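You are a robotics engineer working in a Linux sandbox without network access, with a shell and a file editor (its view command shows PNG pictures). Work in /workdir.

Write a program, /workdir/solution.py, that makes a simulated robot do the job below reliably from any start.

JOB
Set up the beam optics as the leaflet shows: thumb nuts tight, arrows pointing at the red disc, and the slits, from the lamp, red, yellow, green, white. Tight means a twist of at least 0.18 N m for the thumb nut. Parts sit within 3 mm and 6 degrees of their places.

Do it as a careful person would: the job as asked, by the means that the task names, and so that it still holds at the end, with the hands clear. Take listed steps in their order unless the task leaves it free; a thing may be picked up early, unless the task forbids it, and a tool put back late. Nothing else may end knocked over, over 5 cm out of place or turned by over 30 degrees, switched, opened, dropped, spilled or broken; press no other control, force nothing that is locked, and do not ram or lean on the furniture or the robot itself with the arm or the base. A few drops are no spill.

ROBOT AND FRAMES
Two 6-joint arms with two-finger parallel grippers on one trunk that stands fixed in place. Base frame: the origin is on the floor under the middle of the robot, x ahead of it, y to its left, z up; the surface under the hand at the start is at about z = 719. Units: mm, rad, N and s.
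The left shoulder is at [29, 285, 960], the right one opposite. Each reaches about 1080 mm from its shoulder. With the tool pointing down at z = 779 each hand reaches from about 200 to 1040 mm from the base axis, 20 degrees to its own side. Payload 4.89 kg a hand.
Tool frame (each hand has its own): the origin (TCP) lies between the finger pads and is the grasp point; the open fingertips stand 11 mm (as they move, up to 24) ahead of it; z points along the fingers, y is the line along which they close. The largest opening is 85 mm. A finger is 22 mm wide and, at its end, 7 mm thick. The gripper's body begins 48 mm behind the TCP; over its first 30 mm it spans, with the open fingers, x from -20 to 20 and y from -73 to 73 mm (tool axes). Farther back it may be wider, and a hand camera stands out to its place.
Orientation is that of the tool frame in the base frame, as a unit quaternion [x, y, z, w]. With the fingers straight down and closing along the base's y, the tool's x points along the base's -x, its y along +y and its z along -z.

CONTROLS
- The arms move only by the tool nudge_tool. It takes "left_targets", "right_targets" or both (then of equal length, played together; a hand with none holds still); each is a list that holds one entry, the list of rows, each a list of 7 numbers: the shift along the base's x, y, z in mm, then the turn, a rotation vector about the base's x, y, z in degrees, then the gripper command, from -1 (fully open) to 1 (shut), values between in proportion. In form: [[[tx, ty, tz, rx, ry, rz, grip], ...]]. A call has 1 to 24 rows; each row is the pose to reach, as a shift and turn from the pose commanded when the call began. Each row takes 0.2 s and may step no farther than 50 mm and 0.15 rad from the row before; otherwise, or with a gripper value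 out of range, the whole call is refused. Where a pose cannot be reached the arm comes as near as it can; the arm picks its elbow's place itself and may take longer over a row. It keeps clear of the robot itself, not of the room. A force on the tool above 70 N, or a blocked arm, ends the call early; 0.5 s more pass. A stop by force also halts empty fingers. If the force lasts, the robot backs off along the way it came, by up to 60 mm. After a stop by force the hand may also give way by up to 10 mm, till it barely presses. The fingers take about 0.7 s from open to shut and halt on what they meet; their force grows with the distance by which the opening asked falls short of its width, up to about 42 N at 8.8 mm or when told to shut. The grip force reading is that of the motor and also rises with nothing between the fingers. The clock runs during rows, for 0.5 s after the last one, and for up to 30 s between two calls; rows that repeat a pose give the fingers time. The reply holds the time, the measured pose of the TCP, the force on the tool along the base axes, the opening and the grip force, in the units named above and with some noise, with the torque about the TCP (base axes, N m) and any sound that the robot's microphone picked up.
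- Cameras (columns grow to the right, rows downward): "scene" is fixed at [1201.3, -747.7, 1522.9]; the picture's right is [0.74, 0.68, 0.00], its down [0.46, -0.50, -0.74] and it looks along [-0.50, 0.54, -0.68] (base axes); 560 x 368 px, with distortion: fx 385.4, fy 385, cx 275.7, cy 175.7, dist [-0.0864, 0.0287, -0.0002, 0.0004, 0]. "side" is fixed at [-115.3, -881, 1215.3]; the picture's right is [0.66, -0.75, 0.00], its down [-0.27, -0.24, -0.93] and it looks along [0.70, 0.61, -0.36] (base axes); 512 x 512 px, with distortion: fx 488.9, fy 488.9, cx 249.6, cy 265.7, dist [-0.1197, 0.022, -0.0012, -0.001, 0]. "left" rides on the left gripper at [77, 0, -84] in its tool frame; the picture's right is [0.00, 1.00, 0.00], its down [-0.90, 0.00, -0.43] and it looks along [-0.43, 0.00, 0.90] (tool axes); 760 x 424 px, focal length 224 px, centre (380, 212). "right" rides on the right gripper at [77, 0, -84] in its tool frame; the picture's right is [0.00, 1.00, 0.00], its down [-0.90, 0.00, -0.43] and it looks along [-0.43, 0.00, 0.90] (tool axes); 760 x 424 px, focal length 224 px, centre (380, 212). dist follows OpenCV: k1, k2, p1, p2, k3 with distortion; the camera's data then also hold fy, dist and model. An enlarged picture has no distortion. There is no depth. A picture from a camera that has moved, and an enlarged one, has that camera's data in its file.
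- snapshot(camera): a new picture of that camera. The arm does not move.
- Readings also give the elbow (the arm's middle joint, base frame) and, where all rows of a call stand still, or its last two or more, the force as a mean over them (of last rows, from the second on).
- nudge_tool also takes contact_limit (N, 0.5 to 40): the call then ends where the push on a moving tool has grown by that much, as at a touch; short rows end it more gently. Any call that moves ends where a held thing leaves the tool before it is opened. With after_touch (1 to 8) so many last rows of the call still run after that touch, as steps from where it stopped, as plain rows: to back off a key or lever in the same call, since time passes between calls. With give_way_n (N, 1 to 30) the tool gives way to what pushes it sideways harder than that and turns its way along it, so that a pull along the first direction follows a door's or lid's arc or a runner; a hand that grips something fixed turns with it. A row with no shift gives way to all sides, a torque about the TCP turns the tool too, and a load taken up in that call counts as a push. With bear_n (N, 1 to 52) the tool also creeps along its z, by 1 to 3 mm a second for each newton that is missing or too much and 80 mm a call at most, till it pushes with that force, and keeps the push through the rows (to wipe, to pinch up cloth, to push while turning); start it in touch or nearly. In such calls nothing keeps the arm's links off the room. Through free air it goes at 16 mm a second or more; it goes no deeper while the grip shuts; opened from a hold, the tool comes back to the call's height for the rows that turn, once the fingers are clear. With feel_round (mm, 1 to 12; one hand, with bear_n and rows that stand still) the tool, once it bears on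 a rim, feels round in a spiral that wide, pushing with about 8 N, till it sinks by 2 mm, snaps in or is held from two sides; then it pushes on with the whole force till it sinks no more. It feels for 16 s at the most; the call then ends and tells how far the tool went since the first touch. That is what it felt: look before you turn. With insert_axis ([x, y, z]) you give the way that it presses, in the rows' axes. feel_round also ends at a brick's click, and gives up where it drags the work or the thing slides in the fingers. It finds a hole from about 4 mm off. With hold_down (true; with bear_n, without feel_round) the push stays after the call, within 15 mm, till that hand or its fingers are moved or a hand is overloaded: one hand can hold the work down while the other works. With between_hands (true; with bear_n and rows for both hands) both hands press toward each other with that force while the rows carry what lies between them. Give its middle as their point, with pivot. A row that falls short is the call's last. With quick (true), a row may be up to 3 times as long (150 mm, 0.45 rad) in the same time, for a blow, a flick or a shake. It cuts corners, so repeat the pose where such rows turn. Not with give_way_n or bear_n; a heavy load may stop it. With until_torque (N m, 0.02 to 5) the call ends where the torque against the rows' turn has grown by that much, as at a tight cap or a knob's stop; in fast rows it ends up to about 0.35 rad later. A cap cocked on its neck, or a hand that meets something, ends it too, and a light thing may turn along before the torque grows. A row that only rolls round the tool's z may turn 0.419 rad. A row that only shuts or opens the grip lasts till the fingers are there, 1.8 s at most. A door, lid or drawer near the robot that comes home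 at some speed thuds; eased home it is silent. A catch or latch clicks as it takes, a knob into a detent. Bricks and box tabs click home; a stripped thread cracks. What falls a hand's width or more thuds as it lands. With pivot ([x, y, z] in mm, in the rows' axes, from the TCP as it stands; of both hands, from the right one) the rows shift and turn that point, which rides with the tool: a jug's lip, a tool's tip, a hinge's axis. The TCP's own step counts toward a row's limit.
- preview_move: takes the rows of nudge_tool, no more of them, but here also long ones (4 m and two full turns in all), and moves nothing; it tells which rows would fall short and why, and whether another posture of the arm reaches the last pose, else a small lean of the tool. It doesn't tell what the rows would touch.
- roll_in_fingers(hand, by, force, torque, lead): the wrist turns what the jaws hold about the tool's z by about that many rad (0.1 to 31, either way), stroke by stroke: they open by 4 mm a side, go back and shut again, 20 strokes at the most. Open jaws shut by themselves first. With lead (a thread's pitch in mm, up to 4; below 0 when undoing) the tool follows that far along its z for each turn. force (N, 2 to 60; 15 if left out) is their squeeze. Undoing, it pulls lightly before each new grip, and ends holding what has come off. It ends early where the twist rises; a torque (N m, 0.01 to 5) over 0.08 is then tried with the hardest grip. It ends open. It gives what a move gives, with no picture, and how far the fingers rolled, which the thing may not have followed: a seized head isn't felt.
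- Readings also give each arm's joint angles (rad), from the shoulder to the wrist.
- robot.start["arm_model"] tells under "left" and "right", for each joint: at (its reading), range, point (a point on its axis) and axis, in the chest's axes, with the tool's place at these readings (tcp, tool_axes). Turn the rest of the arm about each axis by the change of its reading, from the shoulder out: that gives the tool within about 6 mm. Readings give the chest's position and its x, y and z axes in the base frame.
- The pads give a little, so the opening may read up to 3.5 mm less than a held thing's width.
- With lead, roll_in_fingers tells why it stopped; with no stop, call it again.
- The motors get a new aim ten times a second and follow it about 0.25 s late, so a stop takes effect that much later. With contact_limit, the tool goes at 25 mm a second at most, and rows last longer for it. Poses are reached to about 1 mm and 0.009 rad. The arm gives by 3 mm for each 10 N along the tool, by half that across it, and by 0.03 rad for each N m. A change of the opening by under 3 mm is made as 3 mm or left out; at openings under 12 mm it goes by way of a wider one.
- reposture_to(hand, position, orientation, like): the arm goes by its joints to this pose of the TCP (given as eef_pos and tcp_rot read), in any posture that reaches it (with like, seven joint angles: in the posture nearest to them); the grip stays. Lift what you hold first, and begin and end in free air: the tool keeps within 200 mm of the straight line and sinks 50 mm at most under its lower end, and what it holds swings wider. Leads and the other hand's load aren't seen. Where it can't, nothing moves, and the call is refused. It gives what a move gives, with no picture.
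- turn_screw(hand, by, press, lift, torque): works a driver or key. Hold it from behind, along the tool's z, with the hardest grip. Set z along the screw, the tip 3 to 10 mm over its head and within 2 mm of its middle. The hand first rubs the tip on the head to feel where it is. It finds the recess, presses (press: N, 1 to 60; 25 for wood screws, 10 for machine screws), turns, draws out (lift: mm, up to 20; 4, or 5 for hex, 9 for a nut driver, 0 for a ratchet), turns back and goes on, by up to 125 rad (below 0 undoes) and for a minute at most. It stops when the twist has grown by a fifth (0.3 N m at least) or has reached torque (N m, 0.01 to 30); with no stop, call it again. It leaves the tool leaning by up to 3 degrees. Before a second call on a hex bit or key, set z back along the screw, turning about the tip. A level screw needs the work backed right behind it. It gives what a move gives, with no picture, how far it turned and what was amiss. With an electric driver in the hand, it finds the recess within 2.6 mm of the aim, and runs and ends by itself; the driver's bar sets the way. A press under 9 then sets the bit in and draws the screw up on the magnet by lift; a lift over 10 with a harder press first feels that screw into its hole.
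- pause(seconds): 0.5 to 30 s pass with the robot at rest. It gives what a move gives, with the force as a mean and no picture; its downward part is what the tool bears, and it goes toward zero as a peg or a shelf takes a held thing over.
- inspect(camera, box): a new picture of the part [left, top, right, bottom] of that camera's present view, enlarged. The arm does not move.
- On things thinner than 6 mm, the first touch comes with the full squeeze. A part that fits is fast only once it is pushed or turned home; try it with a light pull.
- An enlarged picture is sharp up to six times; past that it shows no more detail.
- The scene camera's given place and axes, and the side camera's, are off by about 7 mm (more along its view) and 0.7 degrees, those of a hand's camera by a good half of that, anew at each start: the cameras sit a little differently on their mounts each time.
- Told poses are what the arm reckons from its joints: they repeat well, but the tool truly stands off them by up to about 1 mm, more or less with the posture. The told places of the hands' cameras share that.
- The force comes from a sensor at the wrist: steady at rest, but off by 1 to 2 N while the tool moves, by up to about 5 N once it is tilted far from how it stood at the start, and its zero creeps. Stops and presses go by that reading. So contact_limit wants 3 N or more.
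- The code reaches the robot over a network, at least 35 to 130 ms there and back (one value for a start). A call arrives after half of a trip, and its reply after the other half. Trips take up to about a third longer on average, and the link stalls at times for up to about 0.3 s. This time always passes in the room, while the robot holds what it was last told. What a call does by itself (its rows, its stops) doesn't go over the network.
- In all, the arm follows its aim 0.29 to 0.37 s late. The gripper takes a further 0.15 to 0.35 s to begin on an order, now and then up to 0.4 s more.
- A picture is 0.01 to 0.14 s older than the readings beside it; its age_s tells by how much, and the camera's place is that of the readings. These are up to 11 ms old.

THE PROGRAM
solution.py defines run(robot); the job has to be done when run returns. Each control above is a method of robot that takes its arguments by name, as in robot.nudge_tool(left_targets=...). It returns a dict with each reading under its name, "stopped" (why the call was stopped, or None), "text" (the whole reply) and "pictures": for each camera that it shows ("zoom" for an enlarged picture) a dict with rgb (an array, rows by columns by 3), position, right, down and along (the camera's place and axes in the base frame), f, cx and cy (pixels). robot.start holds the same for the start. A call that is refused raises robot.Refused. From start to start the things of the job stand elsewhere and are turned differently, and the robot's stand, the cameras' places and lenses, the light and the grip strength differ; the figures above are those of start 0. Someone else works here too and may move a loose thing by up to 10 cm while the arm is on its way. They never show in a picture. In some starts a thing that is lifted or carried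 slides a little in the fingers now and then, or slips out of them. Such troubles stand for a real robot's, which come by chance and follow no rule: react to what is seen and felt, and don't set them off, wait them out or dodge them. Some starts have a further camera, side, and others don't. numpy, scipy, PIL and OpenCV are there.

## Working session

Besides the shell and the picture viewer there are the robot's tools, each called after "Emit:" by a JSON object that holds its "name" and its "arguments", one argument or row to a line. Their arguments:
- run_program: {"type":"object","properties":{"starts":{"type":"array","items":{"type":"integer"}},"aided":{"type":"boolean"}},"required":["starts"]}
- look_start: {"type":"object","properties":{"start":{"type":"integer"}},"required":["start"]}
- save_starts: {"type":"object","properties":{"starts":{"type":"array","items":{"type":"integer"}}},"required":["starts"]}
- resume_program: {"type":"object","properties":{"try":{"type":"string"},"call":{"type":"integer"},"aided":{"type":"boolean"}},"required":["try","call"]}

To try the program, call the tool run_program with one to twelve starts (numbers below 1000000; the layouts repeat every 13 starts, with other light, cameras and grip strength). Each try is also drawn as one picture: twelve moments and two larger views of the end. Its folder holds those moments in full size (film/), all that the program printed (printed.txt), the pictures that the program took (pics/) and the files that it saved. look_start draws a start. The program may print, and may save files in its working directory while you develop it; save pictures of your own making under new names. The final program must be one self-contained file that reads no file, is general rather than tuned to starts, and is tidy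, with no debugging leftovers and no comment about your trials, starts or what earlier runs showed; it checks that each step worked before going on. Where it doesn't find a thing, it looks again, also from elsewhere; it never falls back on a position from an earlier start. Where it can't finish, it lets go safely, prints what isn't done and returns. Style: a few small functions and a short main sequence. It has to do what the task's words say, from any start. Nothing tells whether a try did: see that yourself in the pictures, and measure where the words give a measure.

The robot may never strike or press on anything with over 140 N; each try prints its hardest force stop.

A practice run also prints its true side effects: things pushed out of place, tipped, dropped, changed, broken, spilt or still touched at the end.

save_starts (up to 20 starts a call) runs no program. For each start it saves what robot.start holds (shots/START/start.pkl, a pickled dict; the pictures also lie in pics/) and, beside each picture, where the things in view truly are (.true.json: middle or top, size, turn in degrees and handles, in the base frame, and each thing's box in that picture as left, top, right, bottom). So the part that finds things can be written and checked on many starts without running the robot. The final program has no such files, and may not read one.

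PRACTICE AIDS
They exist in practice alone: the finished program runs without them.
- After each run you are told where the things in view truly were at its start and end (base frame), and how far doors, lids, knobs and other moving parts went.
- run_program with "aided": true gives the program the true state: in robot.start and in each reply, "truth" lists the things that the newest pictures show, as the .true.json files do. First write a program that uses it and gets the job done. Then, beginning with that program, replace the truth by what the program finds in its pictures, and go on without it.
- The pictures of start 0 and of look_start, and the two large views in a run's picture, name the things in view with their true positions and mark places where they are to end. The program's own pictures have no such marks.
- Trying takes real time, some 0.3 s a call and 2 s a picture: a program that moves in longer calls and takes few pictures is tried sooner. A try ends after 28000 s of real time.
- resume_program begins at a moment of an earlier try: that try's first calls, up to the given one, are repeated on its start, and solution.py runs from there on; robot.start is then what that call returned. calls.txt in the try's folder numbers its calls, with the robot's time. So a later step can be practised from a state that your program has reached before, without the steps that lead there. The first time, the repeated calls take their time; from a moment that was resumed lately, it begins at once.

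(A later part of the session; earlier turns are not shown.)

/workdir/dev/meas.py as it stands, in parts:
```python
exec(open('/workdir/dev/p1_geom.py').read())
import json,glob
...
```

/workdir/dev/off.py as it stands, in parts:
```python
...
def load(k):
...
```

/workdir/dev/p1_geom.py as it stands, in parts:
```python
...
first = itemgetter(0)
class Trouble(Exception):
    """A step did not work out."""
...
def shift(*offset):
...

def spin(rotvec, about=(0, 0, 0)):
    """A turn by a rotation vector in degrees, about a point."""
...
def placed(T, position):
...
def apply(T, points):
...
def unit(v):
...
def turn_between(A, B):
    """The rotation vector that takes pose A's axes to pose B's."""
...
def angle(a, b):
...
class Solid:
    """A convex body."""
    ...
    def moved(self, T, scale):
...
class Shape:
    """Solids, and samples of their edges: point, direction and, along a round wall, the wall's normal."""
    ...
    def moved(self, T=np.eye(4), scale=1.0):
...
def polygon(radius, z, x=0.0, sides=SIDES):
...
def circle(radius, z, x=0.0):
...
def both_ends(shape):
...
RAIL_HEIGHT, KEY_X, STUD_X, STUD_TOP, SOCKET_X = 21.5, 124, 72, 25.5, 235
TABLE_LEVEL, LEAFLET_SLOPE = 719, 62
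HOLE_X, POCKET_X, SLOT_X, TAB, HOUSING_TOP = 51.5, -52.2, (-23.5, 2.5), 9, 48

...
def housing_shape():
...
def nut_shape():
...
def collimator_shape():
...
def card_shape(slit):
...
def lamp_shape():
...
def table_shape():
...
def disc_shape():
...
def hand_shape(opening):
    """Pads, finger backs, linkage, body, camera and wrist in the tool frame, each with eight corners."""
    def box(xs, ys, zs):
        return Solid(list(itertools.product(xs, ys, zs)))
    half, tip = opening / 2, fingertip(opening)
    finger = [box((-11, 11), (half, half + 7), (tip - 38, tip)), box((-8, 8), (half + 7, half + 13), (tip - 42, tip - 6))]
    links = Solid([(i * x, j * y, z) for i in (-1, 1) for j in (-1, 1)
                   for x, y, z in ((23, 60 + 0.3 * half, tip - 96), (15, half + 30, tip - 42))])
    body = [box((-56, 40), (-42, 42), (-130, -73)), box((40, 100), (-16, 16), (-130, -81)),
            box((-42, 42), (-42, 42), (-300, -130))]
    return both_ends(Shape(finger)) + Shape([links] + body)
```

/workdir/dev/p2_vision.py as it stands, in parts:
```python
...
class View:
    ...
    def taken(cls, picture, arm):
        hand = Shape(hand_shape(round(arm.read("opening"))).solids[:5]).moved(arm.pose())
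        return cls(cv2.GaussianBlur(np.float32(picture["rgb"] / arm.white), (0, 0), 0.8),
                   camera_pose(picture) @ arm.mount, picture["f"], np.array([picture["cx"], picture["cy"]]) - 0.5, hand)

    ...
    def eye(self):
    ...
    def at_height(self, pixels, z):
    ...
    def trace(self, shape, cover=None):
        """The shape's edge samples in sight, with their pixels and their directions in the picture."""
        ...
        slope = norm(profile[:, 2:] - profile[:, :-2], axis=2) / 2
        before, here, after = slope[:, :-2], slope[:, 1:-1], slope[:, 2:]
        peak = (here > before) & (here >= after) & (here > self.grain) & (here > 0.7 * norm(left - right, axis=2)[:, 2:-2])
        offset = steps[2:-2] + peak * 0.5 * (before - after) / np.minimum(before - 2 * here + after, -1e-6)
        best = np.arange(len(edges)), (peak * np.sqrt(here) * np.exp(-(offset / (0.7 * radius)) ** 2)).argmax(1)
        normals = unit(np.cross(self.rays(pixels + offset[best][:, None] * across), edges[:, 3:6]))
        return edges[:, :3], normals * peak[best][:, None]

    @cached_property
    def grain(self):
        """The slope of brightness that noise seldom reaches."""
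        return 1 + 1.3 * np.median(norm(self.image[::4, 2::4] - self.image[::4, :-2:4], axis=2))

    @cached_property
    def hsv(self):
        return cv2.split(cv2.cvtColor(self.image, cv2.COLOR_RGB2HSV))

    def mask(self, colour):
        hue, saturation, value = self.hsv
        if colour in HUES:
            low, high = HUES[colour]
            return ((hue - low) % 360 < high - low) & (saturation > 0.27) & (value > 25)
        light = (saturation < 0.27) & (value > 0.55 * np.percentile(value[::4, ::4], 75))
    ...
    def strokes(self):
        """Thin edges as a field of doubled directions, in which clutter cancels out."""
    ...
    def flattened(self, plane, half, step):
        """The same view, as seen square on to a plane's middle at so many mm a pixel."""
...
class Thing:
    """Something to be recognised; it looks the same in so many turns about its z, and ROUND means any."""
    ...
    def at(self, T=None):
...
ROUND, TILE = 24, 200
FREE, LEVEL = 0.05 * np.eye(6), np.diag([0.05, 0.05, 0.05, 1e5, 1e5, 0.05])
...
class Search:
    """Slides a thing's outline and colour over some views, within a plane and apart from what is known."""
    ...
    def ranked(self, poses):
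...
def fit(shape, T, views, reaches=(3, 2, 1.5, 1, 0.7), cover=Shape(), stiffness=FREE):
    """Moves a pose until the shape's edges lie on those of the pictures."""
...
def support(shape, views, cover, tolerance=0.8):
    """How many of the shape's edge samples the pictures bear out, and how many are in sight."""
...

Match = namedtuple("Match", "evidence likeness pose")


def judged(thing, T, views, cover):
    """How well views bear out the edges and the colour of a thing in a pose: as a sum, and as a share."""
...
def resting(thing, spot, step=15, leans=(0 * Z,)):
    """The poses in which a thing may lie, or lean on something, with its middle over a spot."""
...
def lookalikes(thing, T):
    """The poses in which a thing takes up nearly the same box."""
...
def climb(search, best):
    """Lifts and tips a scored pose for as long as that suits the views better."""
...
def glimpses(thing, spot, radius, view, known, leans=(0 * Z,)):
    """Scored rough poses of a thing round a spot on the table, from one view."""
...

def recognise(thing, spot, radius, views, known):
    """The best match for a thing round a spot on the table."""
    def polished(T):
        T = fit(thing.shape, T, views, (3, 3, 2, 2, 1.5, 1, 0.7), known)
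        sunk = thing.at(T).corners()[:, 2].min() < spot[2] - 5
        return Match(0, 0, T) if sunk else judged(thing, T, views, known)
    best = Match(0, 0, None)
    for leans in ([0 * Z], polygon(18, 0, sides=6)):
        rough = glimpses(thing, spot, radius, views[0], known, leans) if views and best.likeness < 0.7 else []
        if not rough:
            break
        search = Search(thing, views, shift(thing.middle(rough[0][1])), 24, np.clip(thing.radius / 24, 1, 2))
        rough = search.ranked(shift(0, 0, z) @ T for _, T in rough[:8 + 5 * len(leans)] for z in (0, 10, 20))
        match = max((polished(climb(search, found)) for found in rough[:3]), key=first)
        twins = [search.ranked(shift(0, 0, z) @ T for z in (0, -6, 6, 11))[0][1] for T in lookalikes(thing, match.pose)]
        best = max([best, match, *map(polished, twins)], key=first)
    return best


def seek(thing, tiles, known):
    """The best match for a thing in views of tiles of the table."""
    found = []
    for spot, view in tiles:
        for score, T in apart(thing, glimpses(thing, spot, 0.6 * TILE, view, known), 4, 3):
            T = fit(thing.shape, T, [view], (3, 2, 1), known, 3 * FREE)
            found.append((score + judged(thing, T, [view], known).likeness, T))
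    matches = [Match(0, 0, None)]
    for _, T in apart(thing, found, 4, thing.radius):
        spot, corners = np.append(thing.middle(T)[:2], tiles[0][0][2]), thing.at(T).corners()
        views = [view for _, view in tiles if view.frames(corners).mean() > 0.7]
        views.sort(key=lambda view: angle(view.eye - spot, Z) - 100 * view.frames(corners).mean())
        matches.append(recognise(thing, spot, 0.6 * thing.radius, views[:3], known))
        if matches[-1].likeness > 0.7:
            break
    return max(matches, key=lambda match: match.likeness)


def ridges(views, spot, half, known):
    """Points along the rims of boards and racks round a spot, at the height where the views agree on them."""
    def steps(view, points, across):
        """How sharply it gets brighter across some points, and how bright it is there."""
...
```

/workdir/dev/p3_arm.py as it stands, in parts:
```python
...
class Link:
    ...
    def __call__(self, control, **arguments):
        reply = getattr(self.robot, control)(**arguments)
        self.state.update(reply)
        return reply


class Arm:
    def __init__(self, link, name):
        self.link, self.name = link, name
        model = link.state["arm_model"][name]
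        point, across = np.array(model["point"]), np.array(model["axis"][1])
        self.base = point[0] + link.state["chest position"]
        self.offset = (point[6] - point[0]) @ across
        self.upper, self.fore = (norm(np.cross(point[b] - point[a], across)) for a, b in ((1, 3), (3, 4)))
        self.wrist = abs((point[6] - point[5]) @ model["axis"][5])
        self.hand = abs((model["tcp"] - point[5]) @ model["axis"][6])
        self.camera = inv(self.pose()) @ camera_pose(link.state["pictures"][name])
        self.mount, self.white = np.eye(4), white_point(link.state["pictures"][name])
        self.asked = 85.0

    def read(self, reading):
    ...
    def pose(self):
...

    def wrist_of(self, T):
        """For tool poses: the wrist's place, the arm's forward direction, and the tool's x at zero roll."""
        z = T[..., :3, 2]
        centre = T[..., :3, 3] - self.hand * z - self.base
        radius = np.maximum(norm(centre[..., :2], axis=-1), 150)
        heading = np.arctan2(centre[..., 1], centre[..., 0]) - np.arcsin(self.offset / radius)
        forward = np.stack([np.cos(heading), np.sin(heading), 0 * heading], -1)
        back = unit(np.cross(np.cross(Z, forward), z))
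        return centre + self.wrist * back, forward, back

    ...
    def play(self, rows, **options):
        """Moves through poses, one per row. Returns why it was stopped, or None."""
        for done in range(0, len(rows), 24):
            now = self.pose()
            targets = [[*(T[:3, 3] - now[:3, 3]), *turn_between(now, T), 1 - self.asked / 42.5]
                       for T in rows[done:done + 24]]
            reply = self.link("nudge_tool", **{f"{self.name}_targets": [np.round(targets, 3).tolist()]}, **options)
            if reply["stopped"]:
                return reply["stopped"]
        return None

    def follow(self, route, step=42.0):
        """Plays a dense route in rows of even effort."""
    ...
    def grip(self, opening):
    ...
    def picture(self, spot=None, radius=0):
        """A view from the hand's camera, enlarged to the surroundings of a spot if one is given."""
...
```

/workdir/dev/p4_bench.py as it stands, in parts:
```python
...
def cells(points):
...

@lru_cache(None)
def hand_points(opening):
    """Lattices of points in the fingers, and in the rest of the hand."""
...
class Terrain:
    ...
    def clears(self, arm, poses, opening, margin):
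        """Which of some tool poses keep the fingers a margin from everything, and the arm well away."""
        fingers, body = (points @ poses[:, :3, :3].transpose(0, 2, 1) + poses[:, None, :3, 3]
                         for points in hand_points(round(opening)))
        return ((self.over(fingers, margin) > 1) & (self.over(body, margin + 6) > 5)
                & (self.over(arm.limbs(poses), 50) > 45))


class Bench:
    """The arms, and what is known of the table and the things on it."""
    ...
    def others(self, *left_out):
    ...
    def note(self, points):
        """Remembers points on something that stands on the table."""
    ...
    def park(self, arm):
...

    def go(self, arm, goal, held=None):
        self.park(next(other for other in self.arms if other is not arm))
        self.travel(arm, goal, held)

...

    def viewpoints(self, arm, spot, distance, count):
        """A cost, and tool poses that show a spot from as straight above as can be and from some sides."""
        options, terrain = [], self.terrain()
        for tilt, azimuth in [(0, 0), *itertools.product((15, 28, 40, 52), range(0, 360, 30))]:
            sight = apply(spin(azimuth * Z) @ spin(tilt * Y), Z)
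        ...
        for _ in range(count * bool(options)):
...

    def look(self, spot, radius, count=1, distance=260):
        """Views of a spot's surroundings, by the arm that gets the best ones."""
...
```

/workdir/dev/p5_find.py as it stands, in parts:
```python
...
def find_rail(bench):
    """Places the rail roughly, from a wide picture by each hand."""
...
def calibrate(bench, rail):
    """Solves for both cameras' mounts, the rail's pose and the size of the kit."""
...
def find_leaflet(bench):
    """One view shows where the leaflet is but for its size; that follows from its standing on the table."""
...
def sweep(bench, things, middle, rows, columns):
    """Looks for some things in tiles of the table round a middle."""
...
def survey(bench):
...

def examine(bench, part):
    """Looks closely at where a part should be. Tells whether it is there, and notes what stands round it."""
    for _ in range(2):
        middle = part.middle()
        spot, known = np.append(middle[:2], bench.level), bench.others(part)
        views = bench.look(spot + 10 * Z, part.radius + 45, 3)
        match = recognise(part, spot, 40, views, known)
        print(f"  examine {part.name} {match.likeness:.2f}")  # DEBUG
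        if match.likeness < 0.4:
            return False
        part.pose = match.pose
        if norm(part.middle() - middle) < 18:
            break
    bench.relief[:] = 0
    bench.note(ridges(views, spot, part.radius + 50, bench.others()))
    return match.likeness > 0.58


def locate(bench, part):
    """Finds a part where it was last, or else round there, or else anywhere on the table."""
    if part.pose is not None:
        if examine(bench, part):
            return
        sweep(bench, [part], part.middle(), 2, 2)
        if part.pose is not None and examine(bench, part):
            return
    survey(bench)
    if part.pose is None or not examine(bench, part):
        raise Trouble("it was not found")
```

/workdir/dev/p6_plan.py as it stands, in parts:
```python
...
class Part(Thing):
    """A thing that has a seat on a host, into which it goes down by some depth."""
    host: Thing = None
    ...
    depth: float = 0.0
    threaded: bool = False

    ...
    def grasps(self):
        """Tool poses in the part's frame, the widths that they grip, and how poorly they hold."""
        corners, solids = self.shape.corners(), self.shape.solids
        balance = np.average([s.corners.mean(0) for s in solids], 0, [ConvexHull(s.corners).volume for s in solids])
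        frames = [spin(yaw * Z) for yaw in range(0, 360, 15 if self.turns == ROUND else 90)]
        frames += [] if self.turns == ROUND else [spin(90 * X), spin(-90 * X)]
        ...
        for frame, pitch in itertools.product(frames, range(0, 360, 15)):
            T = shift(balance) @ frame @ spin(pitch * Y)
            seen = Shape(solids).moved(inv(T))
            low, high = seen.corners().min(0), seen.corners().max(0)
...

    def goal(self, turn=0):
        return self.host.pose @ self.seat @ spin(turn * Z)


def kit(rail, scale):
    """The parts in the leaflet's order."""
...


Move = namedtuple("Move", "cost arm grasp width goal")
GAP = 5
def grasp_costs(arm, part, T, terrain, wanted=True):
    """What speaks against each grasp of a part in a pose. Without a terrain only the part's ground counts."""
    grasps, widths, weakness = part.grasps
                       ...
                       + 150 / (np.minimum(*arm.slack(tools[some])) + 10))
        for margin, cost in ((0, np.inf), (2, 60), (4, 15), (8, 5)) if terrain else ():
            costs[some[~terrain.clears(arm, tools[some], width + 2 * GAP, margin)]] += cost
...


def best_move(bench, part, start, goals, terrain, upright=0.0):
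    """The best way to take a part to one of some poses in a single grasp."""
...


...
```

```bash
cd /workdir && cp -r dev dev_bak1 && python - <<'E'
import re
def sub(f,a,b,n=1):
    s=open(f).read(); assert s.count(a)>=1,(f,a); assert n!=1 or s.count(a)==1,(f,a,s.count(a)); open(f,'w').write(s.replace(a,b))
def between(f,a,b,new):
    s=open(f).read(); i=s.index(a); j=s.index(b,i) if b else len(s); open(f,'w').write(s[:i]+new+s[j:])
open('dev/ed.py','w').write('''def sub(f,a,b,n=1):
    f='/workdir/dev/'+f; s=open(f).read(); assert s.count(a)>=1,(f,a); assert n!=1 or s.count(a)==1,(f,a,s.count(a)); open(f,'w').write(s.replace(a,b))
def between(f,a,b,new):
    f='/workdir/dev/'+f; s=open(f).read(); i=s.index(a); j=s.index(b,i) if b else len(s); open(f,'w').write(s[:i]+new+s[j:])
''')
f='dev/p1_geom.py'
sub(f,'HOLE_X, POCKET_X, SLOT_X, TAB, HOUSING_TOP = 51.5, -52.2, (-23.5, 2.5), 9, 48','HOLE_X, POCKET_X, SLOT_X, TAB = 51.5, -52.2, (-23.5, 2.5), 9')
between(f,'    links = Solid(','    body = [','''    link = Solid([(i * x, y, z) for i in (-1, 1) for x, ys, z in
                  ((23, (0, 60 + 0.3 * half), tip - 96), (15, (half, half + 30), tip - 42)) for y in ys])
''')
sub(f,'return both_ends(Shape(finger)) + Shape([links] + body)','return both_ends(Shape(finger)) + both_ends(Shape([link])) + Shape(body)')
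f='dev/p2_vision.py'
sub(f,'.solids[:5]','.solids[:6]')
between(f,'def recognise(','def seek(','''def polished(thing, T, views, cover, stiffness=FREE):
    return judged(thing, fit(thing.shape, T, views, (3, 3, 2, 2, 1.5, 1, 0.7), cover, stiffness), views, cover)


def recognise(thing, spot, radius, views, known):
    """The best match for a thing: in its last known pose, or else lying or leaning round a spot on the table."""
    def best_of(poses):
        matches = [polished(thing, T, views, known) for T in poses]
        return max([NO_MATCH] + [m for m in matches if thing.at(m.pose).corners()[:, 2].min() > spot[2] - 5], key=first)

    def search_near(T):
        return Search(thing, views, shift(thing.middle(T)), 24, np.clip(thing.radius / 24, 1, 2))

    def best_way_round(T):
        if T is None:
            return NO_MATCH
        search = search_near(T)
        return best_of([T] + [search.ranked(shift(0, 0, z) @ twin for z in (0, -6, 6, 11))[0][1]
                              for twin in lookalikes(thing, T)])
    if not views:
        return NO_MATCH
    best = best_way_round(thing.pose)
    for enough, leans in ((0.8, [0 * Z]), (0.7, polygon(18, 0, sides=6))):
        rough = glimpses(thing, spot, radius, views[0], known, leans) if best.likeness < enough else []
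        if rough:
            search = search_near(rough[0][1])
            rough = search.ranked(shift(0, 0, z) @ T for _, T in rough[:8 + 5 * len(leans)] for z in (0, 10, 20))
            best = max(best, best_way_round(best_of(climb(search, found) for found in rough[:3]).pose), key=first)
    return best


''')
sub(f,'''Match = namedtuple("Match", "evidence likeness pose")
''','''Match = namedtuple("Match", "evidence likeness pose")
NO_MATCH = Match(-np.inf, 0, None)
''')
sub(f,'matches = [Match(0, 0, None)]','matches = [NO_MATCH]')
f='dev/p3_arm.py'
between(f,'        reply = getattr(','        self.state.update','''        try:
            reply = getattr(self.robot, control)(**arguments)
        except self.robot.Refused as refusal:
            raise Trouble(f"{control} was refused: {refusal}") from None
''')
sub(f,'self.asked = 85.0','self.asked, self.load = 85.0, None')
sub(f,'''    def wrist_of(self, T):''','''    def bringing(self, T):
        """The tool pose that has the load in a pose."""
        return T @ inv(self.load.pose) @ self.pose()

    def wrist_of(self, T):''')
sub(f,'''            if reply["stopped"]:
                return''','''            if self.load:
                self.load.pose = self.pose() @ inv(now) @ self.load.pose
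                if self.read("opening") < self.asked + 4:
                    self.load = None
                    print("  lost", reply["stopped"], self.read("opening"), self.asked)  # DEBUG
                    raise Trouble("it slipped out of the fingers")
            if reply["stopped"]:
                return''')
f='dev/p4_bench.py'
between(f,'    def go(self','    def viewpoints','''    def go(self, arm, goal):
        self.park(next(other for other in self.arms if other is not arm))
        self.travel(arm, goal)

    def travel(self, arm, goal):
        """Goes up, across and down, drawing back toward the robot where the leaflet is in the way."""
        start, terrain, routes = arm.pose(), self.terrain(arm.load), []
        lowest = max(start[2, 3], goal[2, 3], self.level + 140)
        for rise, back in itertools.product((0, 50, 110), (0, 100, 200, 320)):
            a, b = (np.array([*T[:2, 3], lowest + rise]) for T in (start, goal))
            front = max(a[0], b[0]) - back
            route = arm.route(start, goal, [a, *(np.minimum(c, (front, np.inf, np.inf)) for c in (a, b)), b])
            tight = sum((~terrain.clears(arm, route[::4], max(arm.asked, arm.read("opening")), margin)).sum() * weight
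                        for margin, weight in ((2, 100), (20, 2)))
            if arm.load:
                edges = apply(inv(start), arm.load.at().edges[::4, :3])
                tight += 20 * (terrain.over(carried(route[::4], edges), 20) < 15).sum()
            routes.append((tight + (rise + back) / 50, route))
        stopped = arm.follow(min(routes, key=first)[1])
        if stopped or norm((arm.pose() - goal)[:3, 3]) > 6:
            raise Trouble(f"the {arm.name} hand did not get there ({stopped})")

''')
sub(f,'''        fingers, body = (points @ poses[:, :3, :3].transpose(0, 2, 1) + poses[:, None, :3, 3]
                         for points in hand_points(round(opening)))
''','''        fingers, body = (carried(poses, points) for points in hand_points(round(opening)))
''')
sub(f,'''@lru_cache(None)
def hand_points''','''def carried(poses, points):
    """Where points of the tool frame are in each of some tool poses."""
    return points @ poses[:, :3, :3].transpose(0, 2, 1) + poses[:, None, :3, 3]


@lru_cache(None)
def hand_points''')
f='dev/p5_find.py'
between(f,'def examine(',None,'''def examine(bench, part):
    """Looks closely at where a part should be, and notes what stands round it. Gives the views if they show it."""
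    if part.pose is None:
        return None
    for _ in range(2):
        middle, known = part.middle(), bench.others(part)
        spot, views = np.append(middle[:2], bench.level), bench.look(middle, part.radius + 45, 3)
        match = recognise(part, spot, 40, views, known)
        print(f"  examine {match.likeness:.2f}", describe(part, match.pose))  # DEBUG
        keep(part, match, views)  # DEBUG
        if match.likeness < 0.4:
            return None
        part.pose = match.pose
        if norm(part.middle() - middle) < 18:
            break
    bench.relief[:] = 0
    bench.note(ridges(views, spot, part.radius + 50, bench.others()))
    return views if match.likeness > 0.55 else None


def locate(bench, part):
    """Views of a part: from where it was last, or else from round there, or else from anywhere on the table."""
    views = examine(bench, part)
    if not views and part.pose is not None:
        sweep(bench, [part], part.middle(), 2, 2)
        views = examine(bench, part)
    if not views:
        survey(bench)
        views = examine(bench, part)
    if not views:
        raise Trouble("it was not found")
    return views


def free_spot(bench):
    """The middle of a wide bare patch of the table, between the arms."""
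    middle = np.array([580, 0, bench.level])
    flat = bench.look(middle, 300, distance=400)[0].flattened(shift(middle), 320, 2)
    ground = flat.at_height(np.indices(flat.image.shape[:2]).T, bench.level)
    bare = flat.mask("white") & (norm(flat.strokes, axis=2) < 0.3)
    room = 2 * ndimage.distance_transform_edt(bare & (bench.terrain().heights[cells(ground)] < bench.level + 2))
    spot = ground.reshape(-1, 3)[(np.minimum(room, 120) - (norm(ground - middle, axis=2) / 35) ** 2).argmax()]
    dump(flat, [circle(60, 0).moved(shift(spot))], "free", bare)  # DEBUG
    return spot
''')
f='dev/p6_plan.py'
sub(f,'''    """A thing that has a seat on a host, into which it goes down by some depth."""''','''    """A thing with a seat on a host; it goes down into that by some depth, the last of which may be a thread."""''')
sub(f,'    threaded: bool = False','    thread: float = 0.0')
between(f,'def kit(','Move = ','''    def distrust(self, grasp):
        """Makes a grasp, and those like it, less likely to be picked again."""
        grasps, _, weakness = self.grasps
        off = inv(grasp) @ grasps
        weakness += 25 * ((norm(off[:, :3, 3], axis=1) < 10) & (off[:, 2, 2] > 0.98) & (abs(off[:, 1, 1]) > 0.9))


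def kit(rail, scale):
    """The parts in the leaflet's order."""
    def part(name, shape, colour, turns, host, x, z, depth, yaw=0, thread=0):
        seat = shift(x * scale, 0, z * scale) @ spin(yaw * Z)
        return Part(name, shape.moved(scale=scale), colour, turns, None, host, seat, depth * scale, thread * scale)
    blue = part("blue housing", housing_shape(), "blue", 1, rail, -STUD_X - HOLE_X, 0, STUD_TOP)
    orange = part("orange housing", housing_shape(), "orange", 1, rail, STUD_X + HOLE_X, 0, STUD_TOP, 180)
    nuts = [part(f"thumb nut of the {housing.name}", nut_shape(), "yellow", ROUND, rail, x, TAB, STUD_TOP - TAB, 0, 8)
            for housing, x in ((blue, -STUD_X), (orange, STUD_X))]
    collimators = [part(f"collimator of the {housing.name}", collimator_shape(), "yellow", 2, housing, POCKET_X, 19.5, 28)
                   for housing in (blue, orange)]
    cards = [part(f"{colour} slit card", card_shape(slit), colour, 2, housing, SLOT_X[slot], 19.5, 28)
             for colour, slit, housing, slot in (("red", 1.9, blue, 0), ("yellow", 0.9, blue, 1),
                                                 ("white", 3.8, orange, 0), ("green", 0.4, orange, 1))]
    lamp = part("lamp", lamp_shape(), "yellow", 1, rail, -SOCKET_X, 2, 11)
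    sensor = part("sensor", lamp_shape(), "teal", 1, rail, SOCKET_X, 2, 11, 180)
    table = part("sample table", table_shape(), "white", ROUND, rail, 0, 1, 11)
    disc = part("red disc", disc_shape(), "red", ROUND, table, 0, 20.5, 4.5)
    return [blue, orange, *nuts, *collimators, *cards, lamp, sensor, table, disc]


''')
sub(f,'''spin(turn * Z)


    def distrust''','''spin(turn * Z)

    def distrust''')
sub(f,'''    @cached_property
    def grasps(self):''','''    @cached_property
    def balance(self):
        solids = self.shape.solids
        return np.average([s.corners.mean(0) for s in solids], 0, [ConvexHull(s.corners).volume for s in solids])

    @cached_property
    def grasps(self):''')
sub(f,'''        corners, solids = self.shape.corners(), self.shape.solids
        balance = np.average([s.corners.mean(0) for s in solids], 0, [ConvexHull(s.corners).volume for s in solids])
''','')
sub(f,'T = shift(balance) @ frame','T = shift(self.balance) @ frame')
sub(f,'seen = Shape(solids).moved','seen = Shape(self.shape.solids).moved')
sub(f,'"cost arm grasp width goal")','"cost arm grasp width goal final")')
between(f,'def best_move(',None,'''def steadiness(part, T):
    """The least slope of the table at which a part in a pose would tip over."""
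    corners = part.at(T).corners() - apply(T, part.balance)
    foot = corners[corners[:, 2] < corners[:, 2].min() + 0.7]
    return (foot @ polygon(1, 0, sides=12).T).max(0).min() / -foot[0, 2]


def first_move(bench, part, stops):
    """The first move of the cheapest way to a part's seat, putting it down in up to two of some poses."""
    terrain, (grasps, widths, _) = bench.terrain(part), part.grasps
    seats = [part.goal(turn) for turn in range(0, 360, max(30, 360 // part.turns))]
    taking, *placing = ([grasp_costs(arm, part, T, terrain) for arm in bench.arms] for T in [part.pose] + seats + stops)
    stopping = np.array([0] * len(seats) + [50 + 10 / steadiness(part, T) for T in stops])[:, None, None]
    onward = np.where(stopping, np.inf, 0)
    for _ in range(2):
        onward = np.minimum(onward, stopping + (placing + (placing + onward).min(0)).min((1, 2), keepdims=True))
    costs = placing + onward + taking
    goal, arm, grasp = np.unravel_index(costs.argmin(), costs.shape)
    return Move(costs.min(), bench.arms[arm], grasps[grasp], widths[grasp], (seats + stops)[goal], goal < len(seats))


def plan(bench, part):
    """The next move for a part: to its seat if that is easy, or else maybe to a free spot first."""
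    move = first_move(bench, part, [])
    if move.cost > 200:
        print(f"  direct {move.cost:.0f}")  # DEBUG
        move = first_move(bench, part, [T for T in resting(part, free_spot(bench), 30) if steadiness(part, T) > 0.15])
    if np.isinf(move.cost):
        raise Trouble("no way to grip it was found")
    return move


def best_stroke(bench, nut):
    """The arm and the grasp that turn a nut best, and by how many degrees at a time."""
    terrain, (grasps, widths, _), strokes = bench.terrain(nut), nut.grasps, []
    for arm in bench.arms:
        worst = np.zeros(len(grasps))
        for turn in range(0, 181, 15):
            worst = np.maximum(worst, grasp_costs(arm, nut, nut.goal(-turn), terrain, np.isfinite(worst)))
            strokes.append((worst.min() + 9000 / turn if turn else np.inf, arm, worst.argmin(), turn))
    cost, arm, grasp, turn = min(strokes, key=first)
    if np.isinf(cost):
        raise Trouble("no way to turn it was found")
    return arm, grasps[grasp], widths[grasp], turn
''')
sub(f,'''    """What speaks against each grasp of a part in a pose. Without a terrain only the part's ground counts."""''','''    """What speaks against each grasp of a part in a pose."""''')
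sub(f,' (8, 5)) if terrain else ():',' (8, 5)):')
E
cat > dev/p7_skills.py <<'E'


# ---------------------------------------------------------------- handling

ON_TABLE, IN_HAND = np.diag([0.05, 0.05, 30, 30, 30, 0.05]), 0.3 * np.eye(6)
UPRIGHT, TIGHT = np.diag([0.05, 0.05, 3, 1e5, 1e5, 0.05]), 0.22


def host_shift(bench, part, views):
    """The correction that some views call for in the pose of a part's host."""
    host, cover = part.host, bench.others(part.host, bench.rail)
    T = fit(host.shape, host.pose, views, cover=cover, stiffness=UPRIGHT)
    found, count = support(host.at(T), views, cover)
    HOST[:] = [found, count, (T @ part.seat - part.goal())[:3, 3].round(1).tolist()]  # DEBUG
    if found < 0.5 * count:
        raise Trouble(f"the {host.name} is not where it was")
    return T @ inv(host.pose)


def seated(bench, part, views, height=0.0):
    """Whether some views show a part in its seat, or no more than some height over it."""
    if norm(part.middle() - part.middle(part.goal())) > 20:
        return False
    seat = host_shift(bench, part, views) @ part.goal()
    off, axes = part.middle() - part.middle(seat), (inv(seat) @ part.pose)[:3]
    print("  seated?", off.round(1), round(angle(axes[:, 2], Z), 1), HOST)  # DEBUG
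    return (norm(off[:2]) < 2.5 and off[2] < 2.3 + height and angle(axes[:, 2], Z) < 5
            and (part.turns > 1 or angle(axes[:, 0], X) < 4))


def squeeze(arm, width):
    if abs(arm.grip(width - 10) + 1 - width) > 3.5:
        raise Trouble("the fingers did not close on it")


def take(bench, part, move):
    """Grips a part and lifts it, after a last look from just above."""
    arm, across = move.arm, (part.pose @ move.grasp)[:3, 1]
    above = shift((np.ptp(part.at().corners()[:, 2]) / 2 + 30) * unit(Z - across[2] * across))
    arm.asked = move.width + 2 * GAP
    bench.go(arm, above @ part.pose @ move.grasp)
    seen = polished(part, part.pose, [arm.picture(part.middle(), part.radius + 10)], bench.others(part), ON_TABLE)
    print(f"  take {arm.name} {'' if move.final else 'STAGE '}cost {move.cost:.0f} w {move.width:.0f} lean {angle((part.pose @ move.grasp)[:3, 2], -Z):.0f}/{angle((move.goal @ move.grasp)[:3, 2], -Z):.0f} like {seen.likeness:.2f}", (part.middle(seen.pose) - part.middle()).round(1))  # DEBUG
    if seen.likeness < 0.4:
        raise Trouble("it was no longer there")
    part.pose, grasp = seen.pose, seen.pose @ move.grasp
    arm.move(above @ grasp)
    if arm.move(grasp, 3, contact_limit=4):
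        short = arm.pose()[2, 3] - grasp[2, 3]
        print("  touched", round(short, 1), arm.read("contact_force"))  # DEBUG
        if short > 4:
            raise Trouble("the fingers met something")
        arm.move(shift(0, 0, short + 2) @ grasp)
    squeeze(arm, move.width)
    arm.load = part
    arm.move(shift(0, 0, 25) @ arm.pose(), 7)


def in_hand(arm, view):
    """The pose of the load, which may have slid or swivelled between the pads."""
    part, tool = arm.load, arm.pose()
    best = polished(part, part.pose, [view], Shape(), IN_HAND)
    for drop, swivel in itertools.product((0, 5, 10, -5), (0, -9, 9)):
        slid = shift(0, 0, -drop) @ spin(swivel * tool[:3, 1], tool[:3, 3]) @ part.pose
        match = polished(part, slid, [view], Shape(), IN_HAND)
        if match.evidence > best.evidence + 8:
            best = match
    print(f"  in hand {best.likeness:.2f}", (best.pose - part.pose)[:3, 3].round(1), turn_between(part.pose, best.pose).round(1), end=" ")  # DEBUG
    if best.likeness < 0.3:
        raise Trouble("it was not seen in the fingers")
    return best.pose


def align(bench, arm, goal):
    """Holds the load just over its seat, going by pictures that show them both. Gives the seat's pose."""
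    part = arm.load
    for _ in range(3):
        start, view = arm.pose(), arm.picture(part.middle() - 15 * Z, part.radius + 25)
        part.pose = in_hand(arm, view)
        seat = host_shift(bench, part, [view]) @ goal
        print("host", HOST)  # DEBUG
        dump(view, [part.at(), part.host.at(seat @ inv(goal) @ part.host.pose)], part.name)  # DEBUG
        arm.move(arm.bringing(shift(0, 0, part.depth + 7) @ seat), 6)
        if norm((arm.pose() - start)[:3, 3]) < 1.5:
            break
    return seat


def insert(bench, arm, goal):
    """Lowers the load into its seat, and feels round for the way in if it lands on the rim."""
    part, over = arm.load, shift(0, 0, arm.load.depth + 22) @ goal
    bench.go(arm, arm.bringing(over))
    for _ in range(3):
        seat = align(bench, arm, goal)
        floor = seat[2, 3] + part.thread
        arm.move(arm.bringing(shift(0, 0, -4) @ seat), 1.8, contact_limit=7)
        print("  down", (part.pose - seat)[:3, 3].round(1))  # DEBUG
        if part.pose[2, 3] > floor + 2.5:
            arm.play([arm.pose()] * 3, bear_n=12, feel_round=4, insert_axis=[0, 0, -1])
            print("  FEEL", (part.pose - seat)[:3, 3].round(1))  # DEBUG
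        if part.pose[2, 3] < floor + 3.5:
            return
        arm.move(shift(0, 0, over[2, 3] - part.pose[2, 3]) @ arm.pose(), 5)
    raise Trouble("it did not go in")


def set_down(bench, arm, goal):
    bench.go(arm, arm.bringing(shift(0, 0, 30) @ goal))
    arm.move(arm.bringing(shift(0, 0, -8) @ goal), 2, contact_limit=4)


def let_go(arm, width):
    arm.load = None
    arm.grip(width + 2 * GAP)
    arm.move(shift(0, 0, 40) @ arm.pose(), 8)


def carry(bench, part, move):
    """Makes a planned move. A part that can't be brought to its goal is put back."""
    arm, origin = move.arm, part.pose
    try:
        take(bench, part, move)
        (insert if move.final else set_down)(bench, arm, move.goal)
    except Trouble:
        part.distrust(move.grasp)
        if arm.load:
            set_down(bench, arm, origin)
        raise
    finally:
        if not arm.load:
            part.pose = placed(part.pose, [*part.pose[:2, 3], origin[2, 3]])
        let_go(arm, move.width)


def twist_held(arm, axis, slack):
    """Turns a gripped nut on in small steps. Gives the most torque that it stood with the hand at rest."""
    torques = []
    while len(torques) < 8 and max(torques, default=0) < 1.5 * TIGHT:
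        arm.play([spin(-4 * Z, axis) @ arm.pose()] * 2)
        torques.append(arm.read("moment")[2] - slack)
    print("  torques", np.round(torques, 2))  # DEBUG
    return max(torques)


def tighten(bench, nut):
    """Runs a nut down its stud stroke by stroke, until it takes a good deal more than the twist asked for."""
    arm, grasp, width, stroke = best_stroke(bench, nut)
    start, axis = nut.goal() @ grasp, nut.goal()[:3, 3]
    print(f"  stroke {arm.name} {stroke} lean {angle(start[:3, 2], -Z):.0f}")  # DEBUG
    arm.asked = width + 2 * GAP
    bench.go(arm, shift(0, 0, 40) @ start)
    try:
        if arm.move(start, 3, contact_limit=5):
            raise Trouble("the fingers met something")
        for _ in range(3600 // stroke):
            free, slack = np.array(arm.read("contact_force")), arm.read("moment")[2]
            squeeze(arm, width)
            pull = 0.1 * (arm.read("contact_force") - free) * (1, 1, 0)
            start, axis = shift(pull) @ start, axis + pull
            rows = [shift(0, 0, -turn / 180) @ spin(-turn * Z, axis) @ start for turn in np.arange(7.5, stroke + 1, 7.5)]
            snug = arm.play(rows, until_torque=0.14)
            STROKES.append((pull[:2].round(1).tolist(), arm.read("contact_force"), arm.read("moment")[2], bool(snug)))  # DEBUG
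            if snug and twist_held(arm, axis, slack) > TIGHT:
                print("  tight after", _ * stroke, (axis - nut.goal()[:3, 3]).round(1))  # DEBUG
                nut.pose = nut.goal()
                return
            arm.grip(width + 2 * GAP)
            reached = np.argmin([norm(turn_between(arm.pose(), T)) for T in rows])
            arm.play(rows[reached::-1] + [start] * 2)
        raise Trouble("it did not get tight")
    finally:
        let_go(arm, width)
E
cat > dev/p8_main.py <<'E'


# ---------------------------------------------------------------- the job

def get_bearings(bench):
    """Finds the rail, the leaflet and the loose things. Gives the parts in the leaflet's order."""
    bench.rail = calibrate(bench, find_rail(bench))
    parts, spare = kit(bench.rail, bench.scale), Thing("spare card", card_shape(1).moved(scale=bench.scale), "purple", 2)
    bench.things = [bench.rail, find_leaflet(bench), spare, *parts]
    survey(bench)
    return parts


def install(bench, part):
    """Moves a part until it is seen in its seat, and tightens it if it is a nut."""
    print(part.name, bench.link.state["clock"], round(time.process_time()))  # DEBUG
    loose = part.thread
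    for _ in range(10):
        try:
            if not seated(bench, part, locate(bench, part), loose):
                loose = part.thread
                carry(bench, part, plan(bench, part))
            elif loose:
                tighten(bench, part)
                loose = 0
            else:
                part.pose = part.goal()
                bench.fitted.append(part)
                return
        except Trouble as trouble:
            print(f"The {part.name}: {trouble}.")
    raise Trouble(f"the {part.name} could not be fitted")


def run(robot):
    bench, parts = Bench(robot), []
    BENCH[:] = [bench]  # DEBUG
    try:
        parts = get_bearings(bench)
        for part in parts:
            install(bench, part)
        print("The beam optics are set up.")
    except Trouble as trouble:
        left = ", ".join(part.name for part in parts if part not in bench.fitted)
        print(f"Stopped, as {trouble}. Not done: {left or 'everything'}.")
    for arm in bench.arms:
        bench.park(arm)
    finish()  # DEBUG
E
cat > dev/debug.py <<'E'

import pickle,time,builtins
cv2.setNumThreads(1); np.set_printoptions(precision=2,suppress=True,linewidth=200)
DUMPS=[0]; HOST=[]; STROKES=[]; BENCH=[]
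def print(*a,**k):
    with open('log.txt','a') as f: builtins.print(*[str(x).replace('np.int64','') for x in a],**k,file=f)
    if str(a[0]).startswith(('The ','Stopped')): builtins.print(*a,**k)
def overlay(v,shapes):
    im=np.uint8(np.clip(v.image[:,:,::-1],0,255)).copy()
    for sh,col in zip(shapes,[(255,0,255),(0,255,0),(0,255,255)]*9):
        for p in v.trace(sh,Shape())[1]: cv2.circle(im,tuple((p*16).astype(int)),14,col,-1,cv2.LINE_AA,4)
    return im
def dump(v,shapes,name,mask=None):
    im=overlay(v,shapes)
    if mask is not None: im[~mask]//=2
    DUMPS[0]+=1; cv2.imwrite(f'd{DUMPS[0]:03d}_{name.replace(" ","_")[:14]}.jpg',im)
def keep(part,match,views):
    if not views: return
    im=np.hstack([overlay(v,[] if match.pose is None else [part.at(match.pose)])[:,168:592] for v in views])
    DUMPS[0]+=1; cv2.imwrite(f'd{DUMPS[0]:03d}_ex_{part.name.replace(" ","_")[:14]}.jpg',im)
def describe(part,T):
    return f'd{DUMPS[0]+1}'+('' if T is None else f' {part.middle(T).round()} tilt {angle(T[:3,2],Z):.0f}')
def finish():
    b=BENCH[0]
    pickle.dump(dict(strokes=STROKES,scale=b.scale,level=b.level,rail=b.rail.pose,mounts=[a.mount for a in b.arms],white=[a.white for a in b.arms],poses={t.name:t.pose for t in b.things}),open('state.pkl','wb'))
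E
dev/build.sh dev/debug.py
```

```text
1446 solution.py
```

Emit:
{"name": "run_program", "arguments": {
  "starts": [0]
}}

```text
start 0: the program ran to its end; ended at 1860 s after 770 calls; force stops 0; side effects: none; picture: runs/015_start0/film.png
truly, at the start (base frame, mm): optics rail middle [799.0, -132.0, 741.0], turned -96.0 degrees; blue slit housing middle [623.0, -19.0, 742.0], turned 90.0 degrees; collimator block middle [750.0, 350.0, 729.0], turned 22.0 degrees; orange slit housing middle [427.0, -337.0, 742.0], turned -68.0 degrees; collimator block middle [703.0, 3.0, 743.0], turned 162.0 degrees; green slit card middle [614.0, -651.0, 725.0], turned -33.0 degrees; red slit card middle [917.0, -415.0, 725.0], turned -61.0 degrees; white slit card middle [699.0, -335.0, 725.0], turned -106.0 degrees; yellow slit card middle [766.0, -581.0, 725.0], turned 135.0 degrees; setting lamp middle [819.0, 387.0, 748.0], turned -131.0 degrees; light sensor middle [581.0, -162.0, 748.0], turned -63.0 degrees; sample table middle [702.0, -262.0, 731.0], turned -91.0 degrees; test disc middle [918.0, 342.0, 725.0], turned -37.0 degrees; thumb nut middle [781.0, 227.0, 730.0], turned -17.0 degrees; thumb nut middle [548.0, -380.0, 730.0], turned 21.0 degrees; parts board middle [651.0, 256.0, 725.0], turned -95.0 degrees
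truly, at the end (base frame, mm): optics rail middle [798.0, -131.0, 741.0], turned -96.0 degrees; blue slit housing middle [811.0, -15.0, 762.0], turned -96.0 degrees; collimator block middle [816.0, 34.0, 781.0], turned -97.0 degrees; orange slit housing middle [786.0, -246.0, 762.0], turned 84.0 degrees; collimator block middle [782.0, -294.0, 781.0], turned 84.0 degrees; green slit card middle [787.0, -243.0, 783.0], turned -96.0 degrees; red slit card middle [813.0, 7.0, 783.0], turned 84.0 degrees; white slit card middle [784.0, -268.0, 783.0], turned -96.0 degrees; yellow slit card middle [810.0, -17.0, 783.0], turned 84.0 degrees; setting lamp middle [822.0, 88.0, 770.0], turned -96.0 degrees; light sensor middle [775.0, -351.0, 770.0], turned 84.0 degrees; sample table middle [798.0, -131.0, 752.0], turned -73.0 degrees; test disc middle [799.0, -131.0, 765.0], turned -166.0 degrees; thumb nut middle [805.0, -64.0, 759.0], turned 49.0 degrees; thumb nut middle [791.0, -198.0, 759.0], turned -177.0 degrees; purple slit card middle [636.0, -587.0, 750.0], turned -6.0 degrees
The red slit card: it was not seen in the fingers.
The red slit card: it did not go in.
The beam optics are set up.
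```

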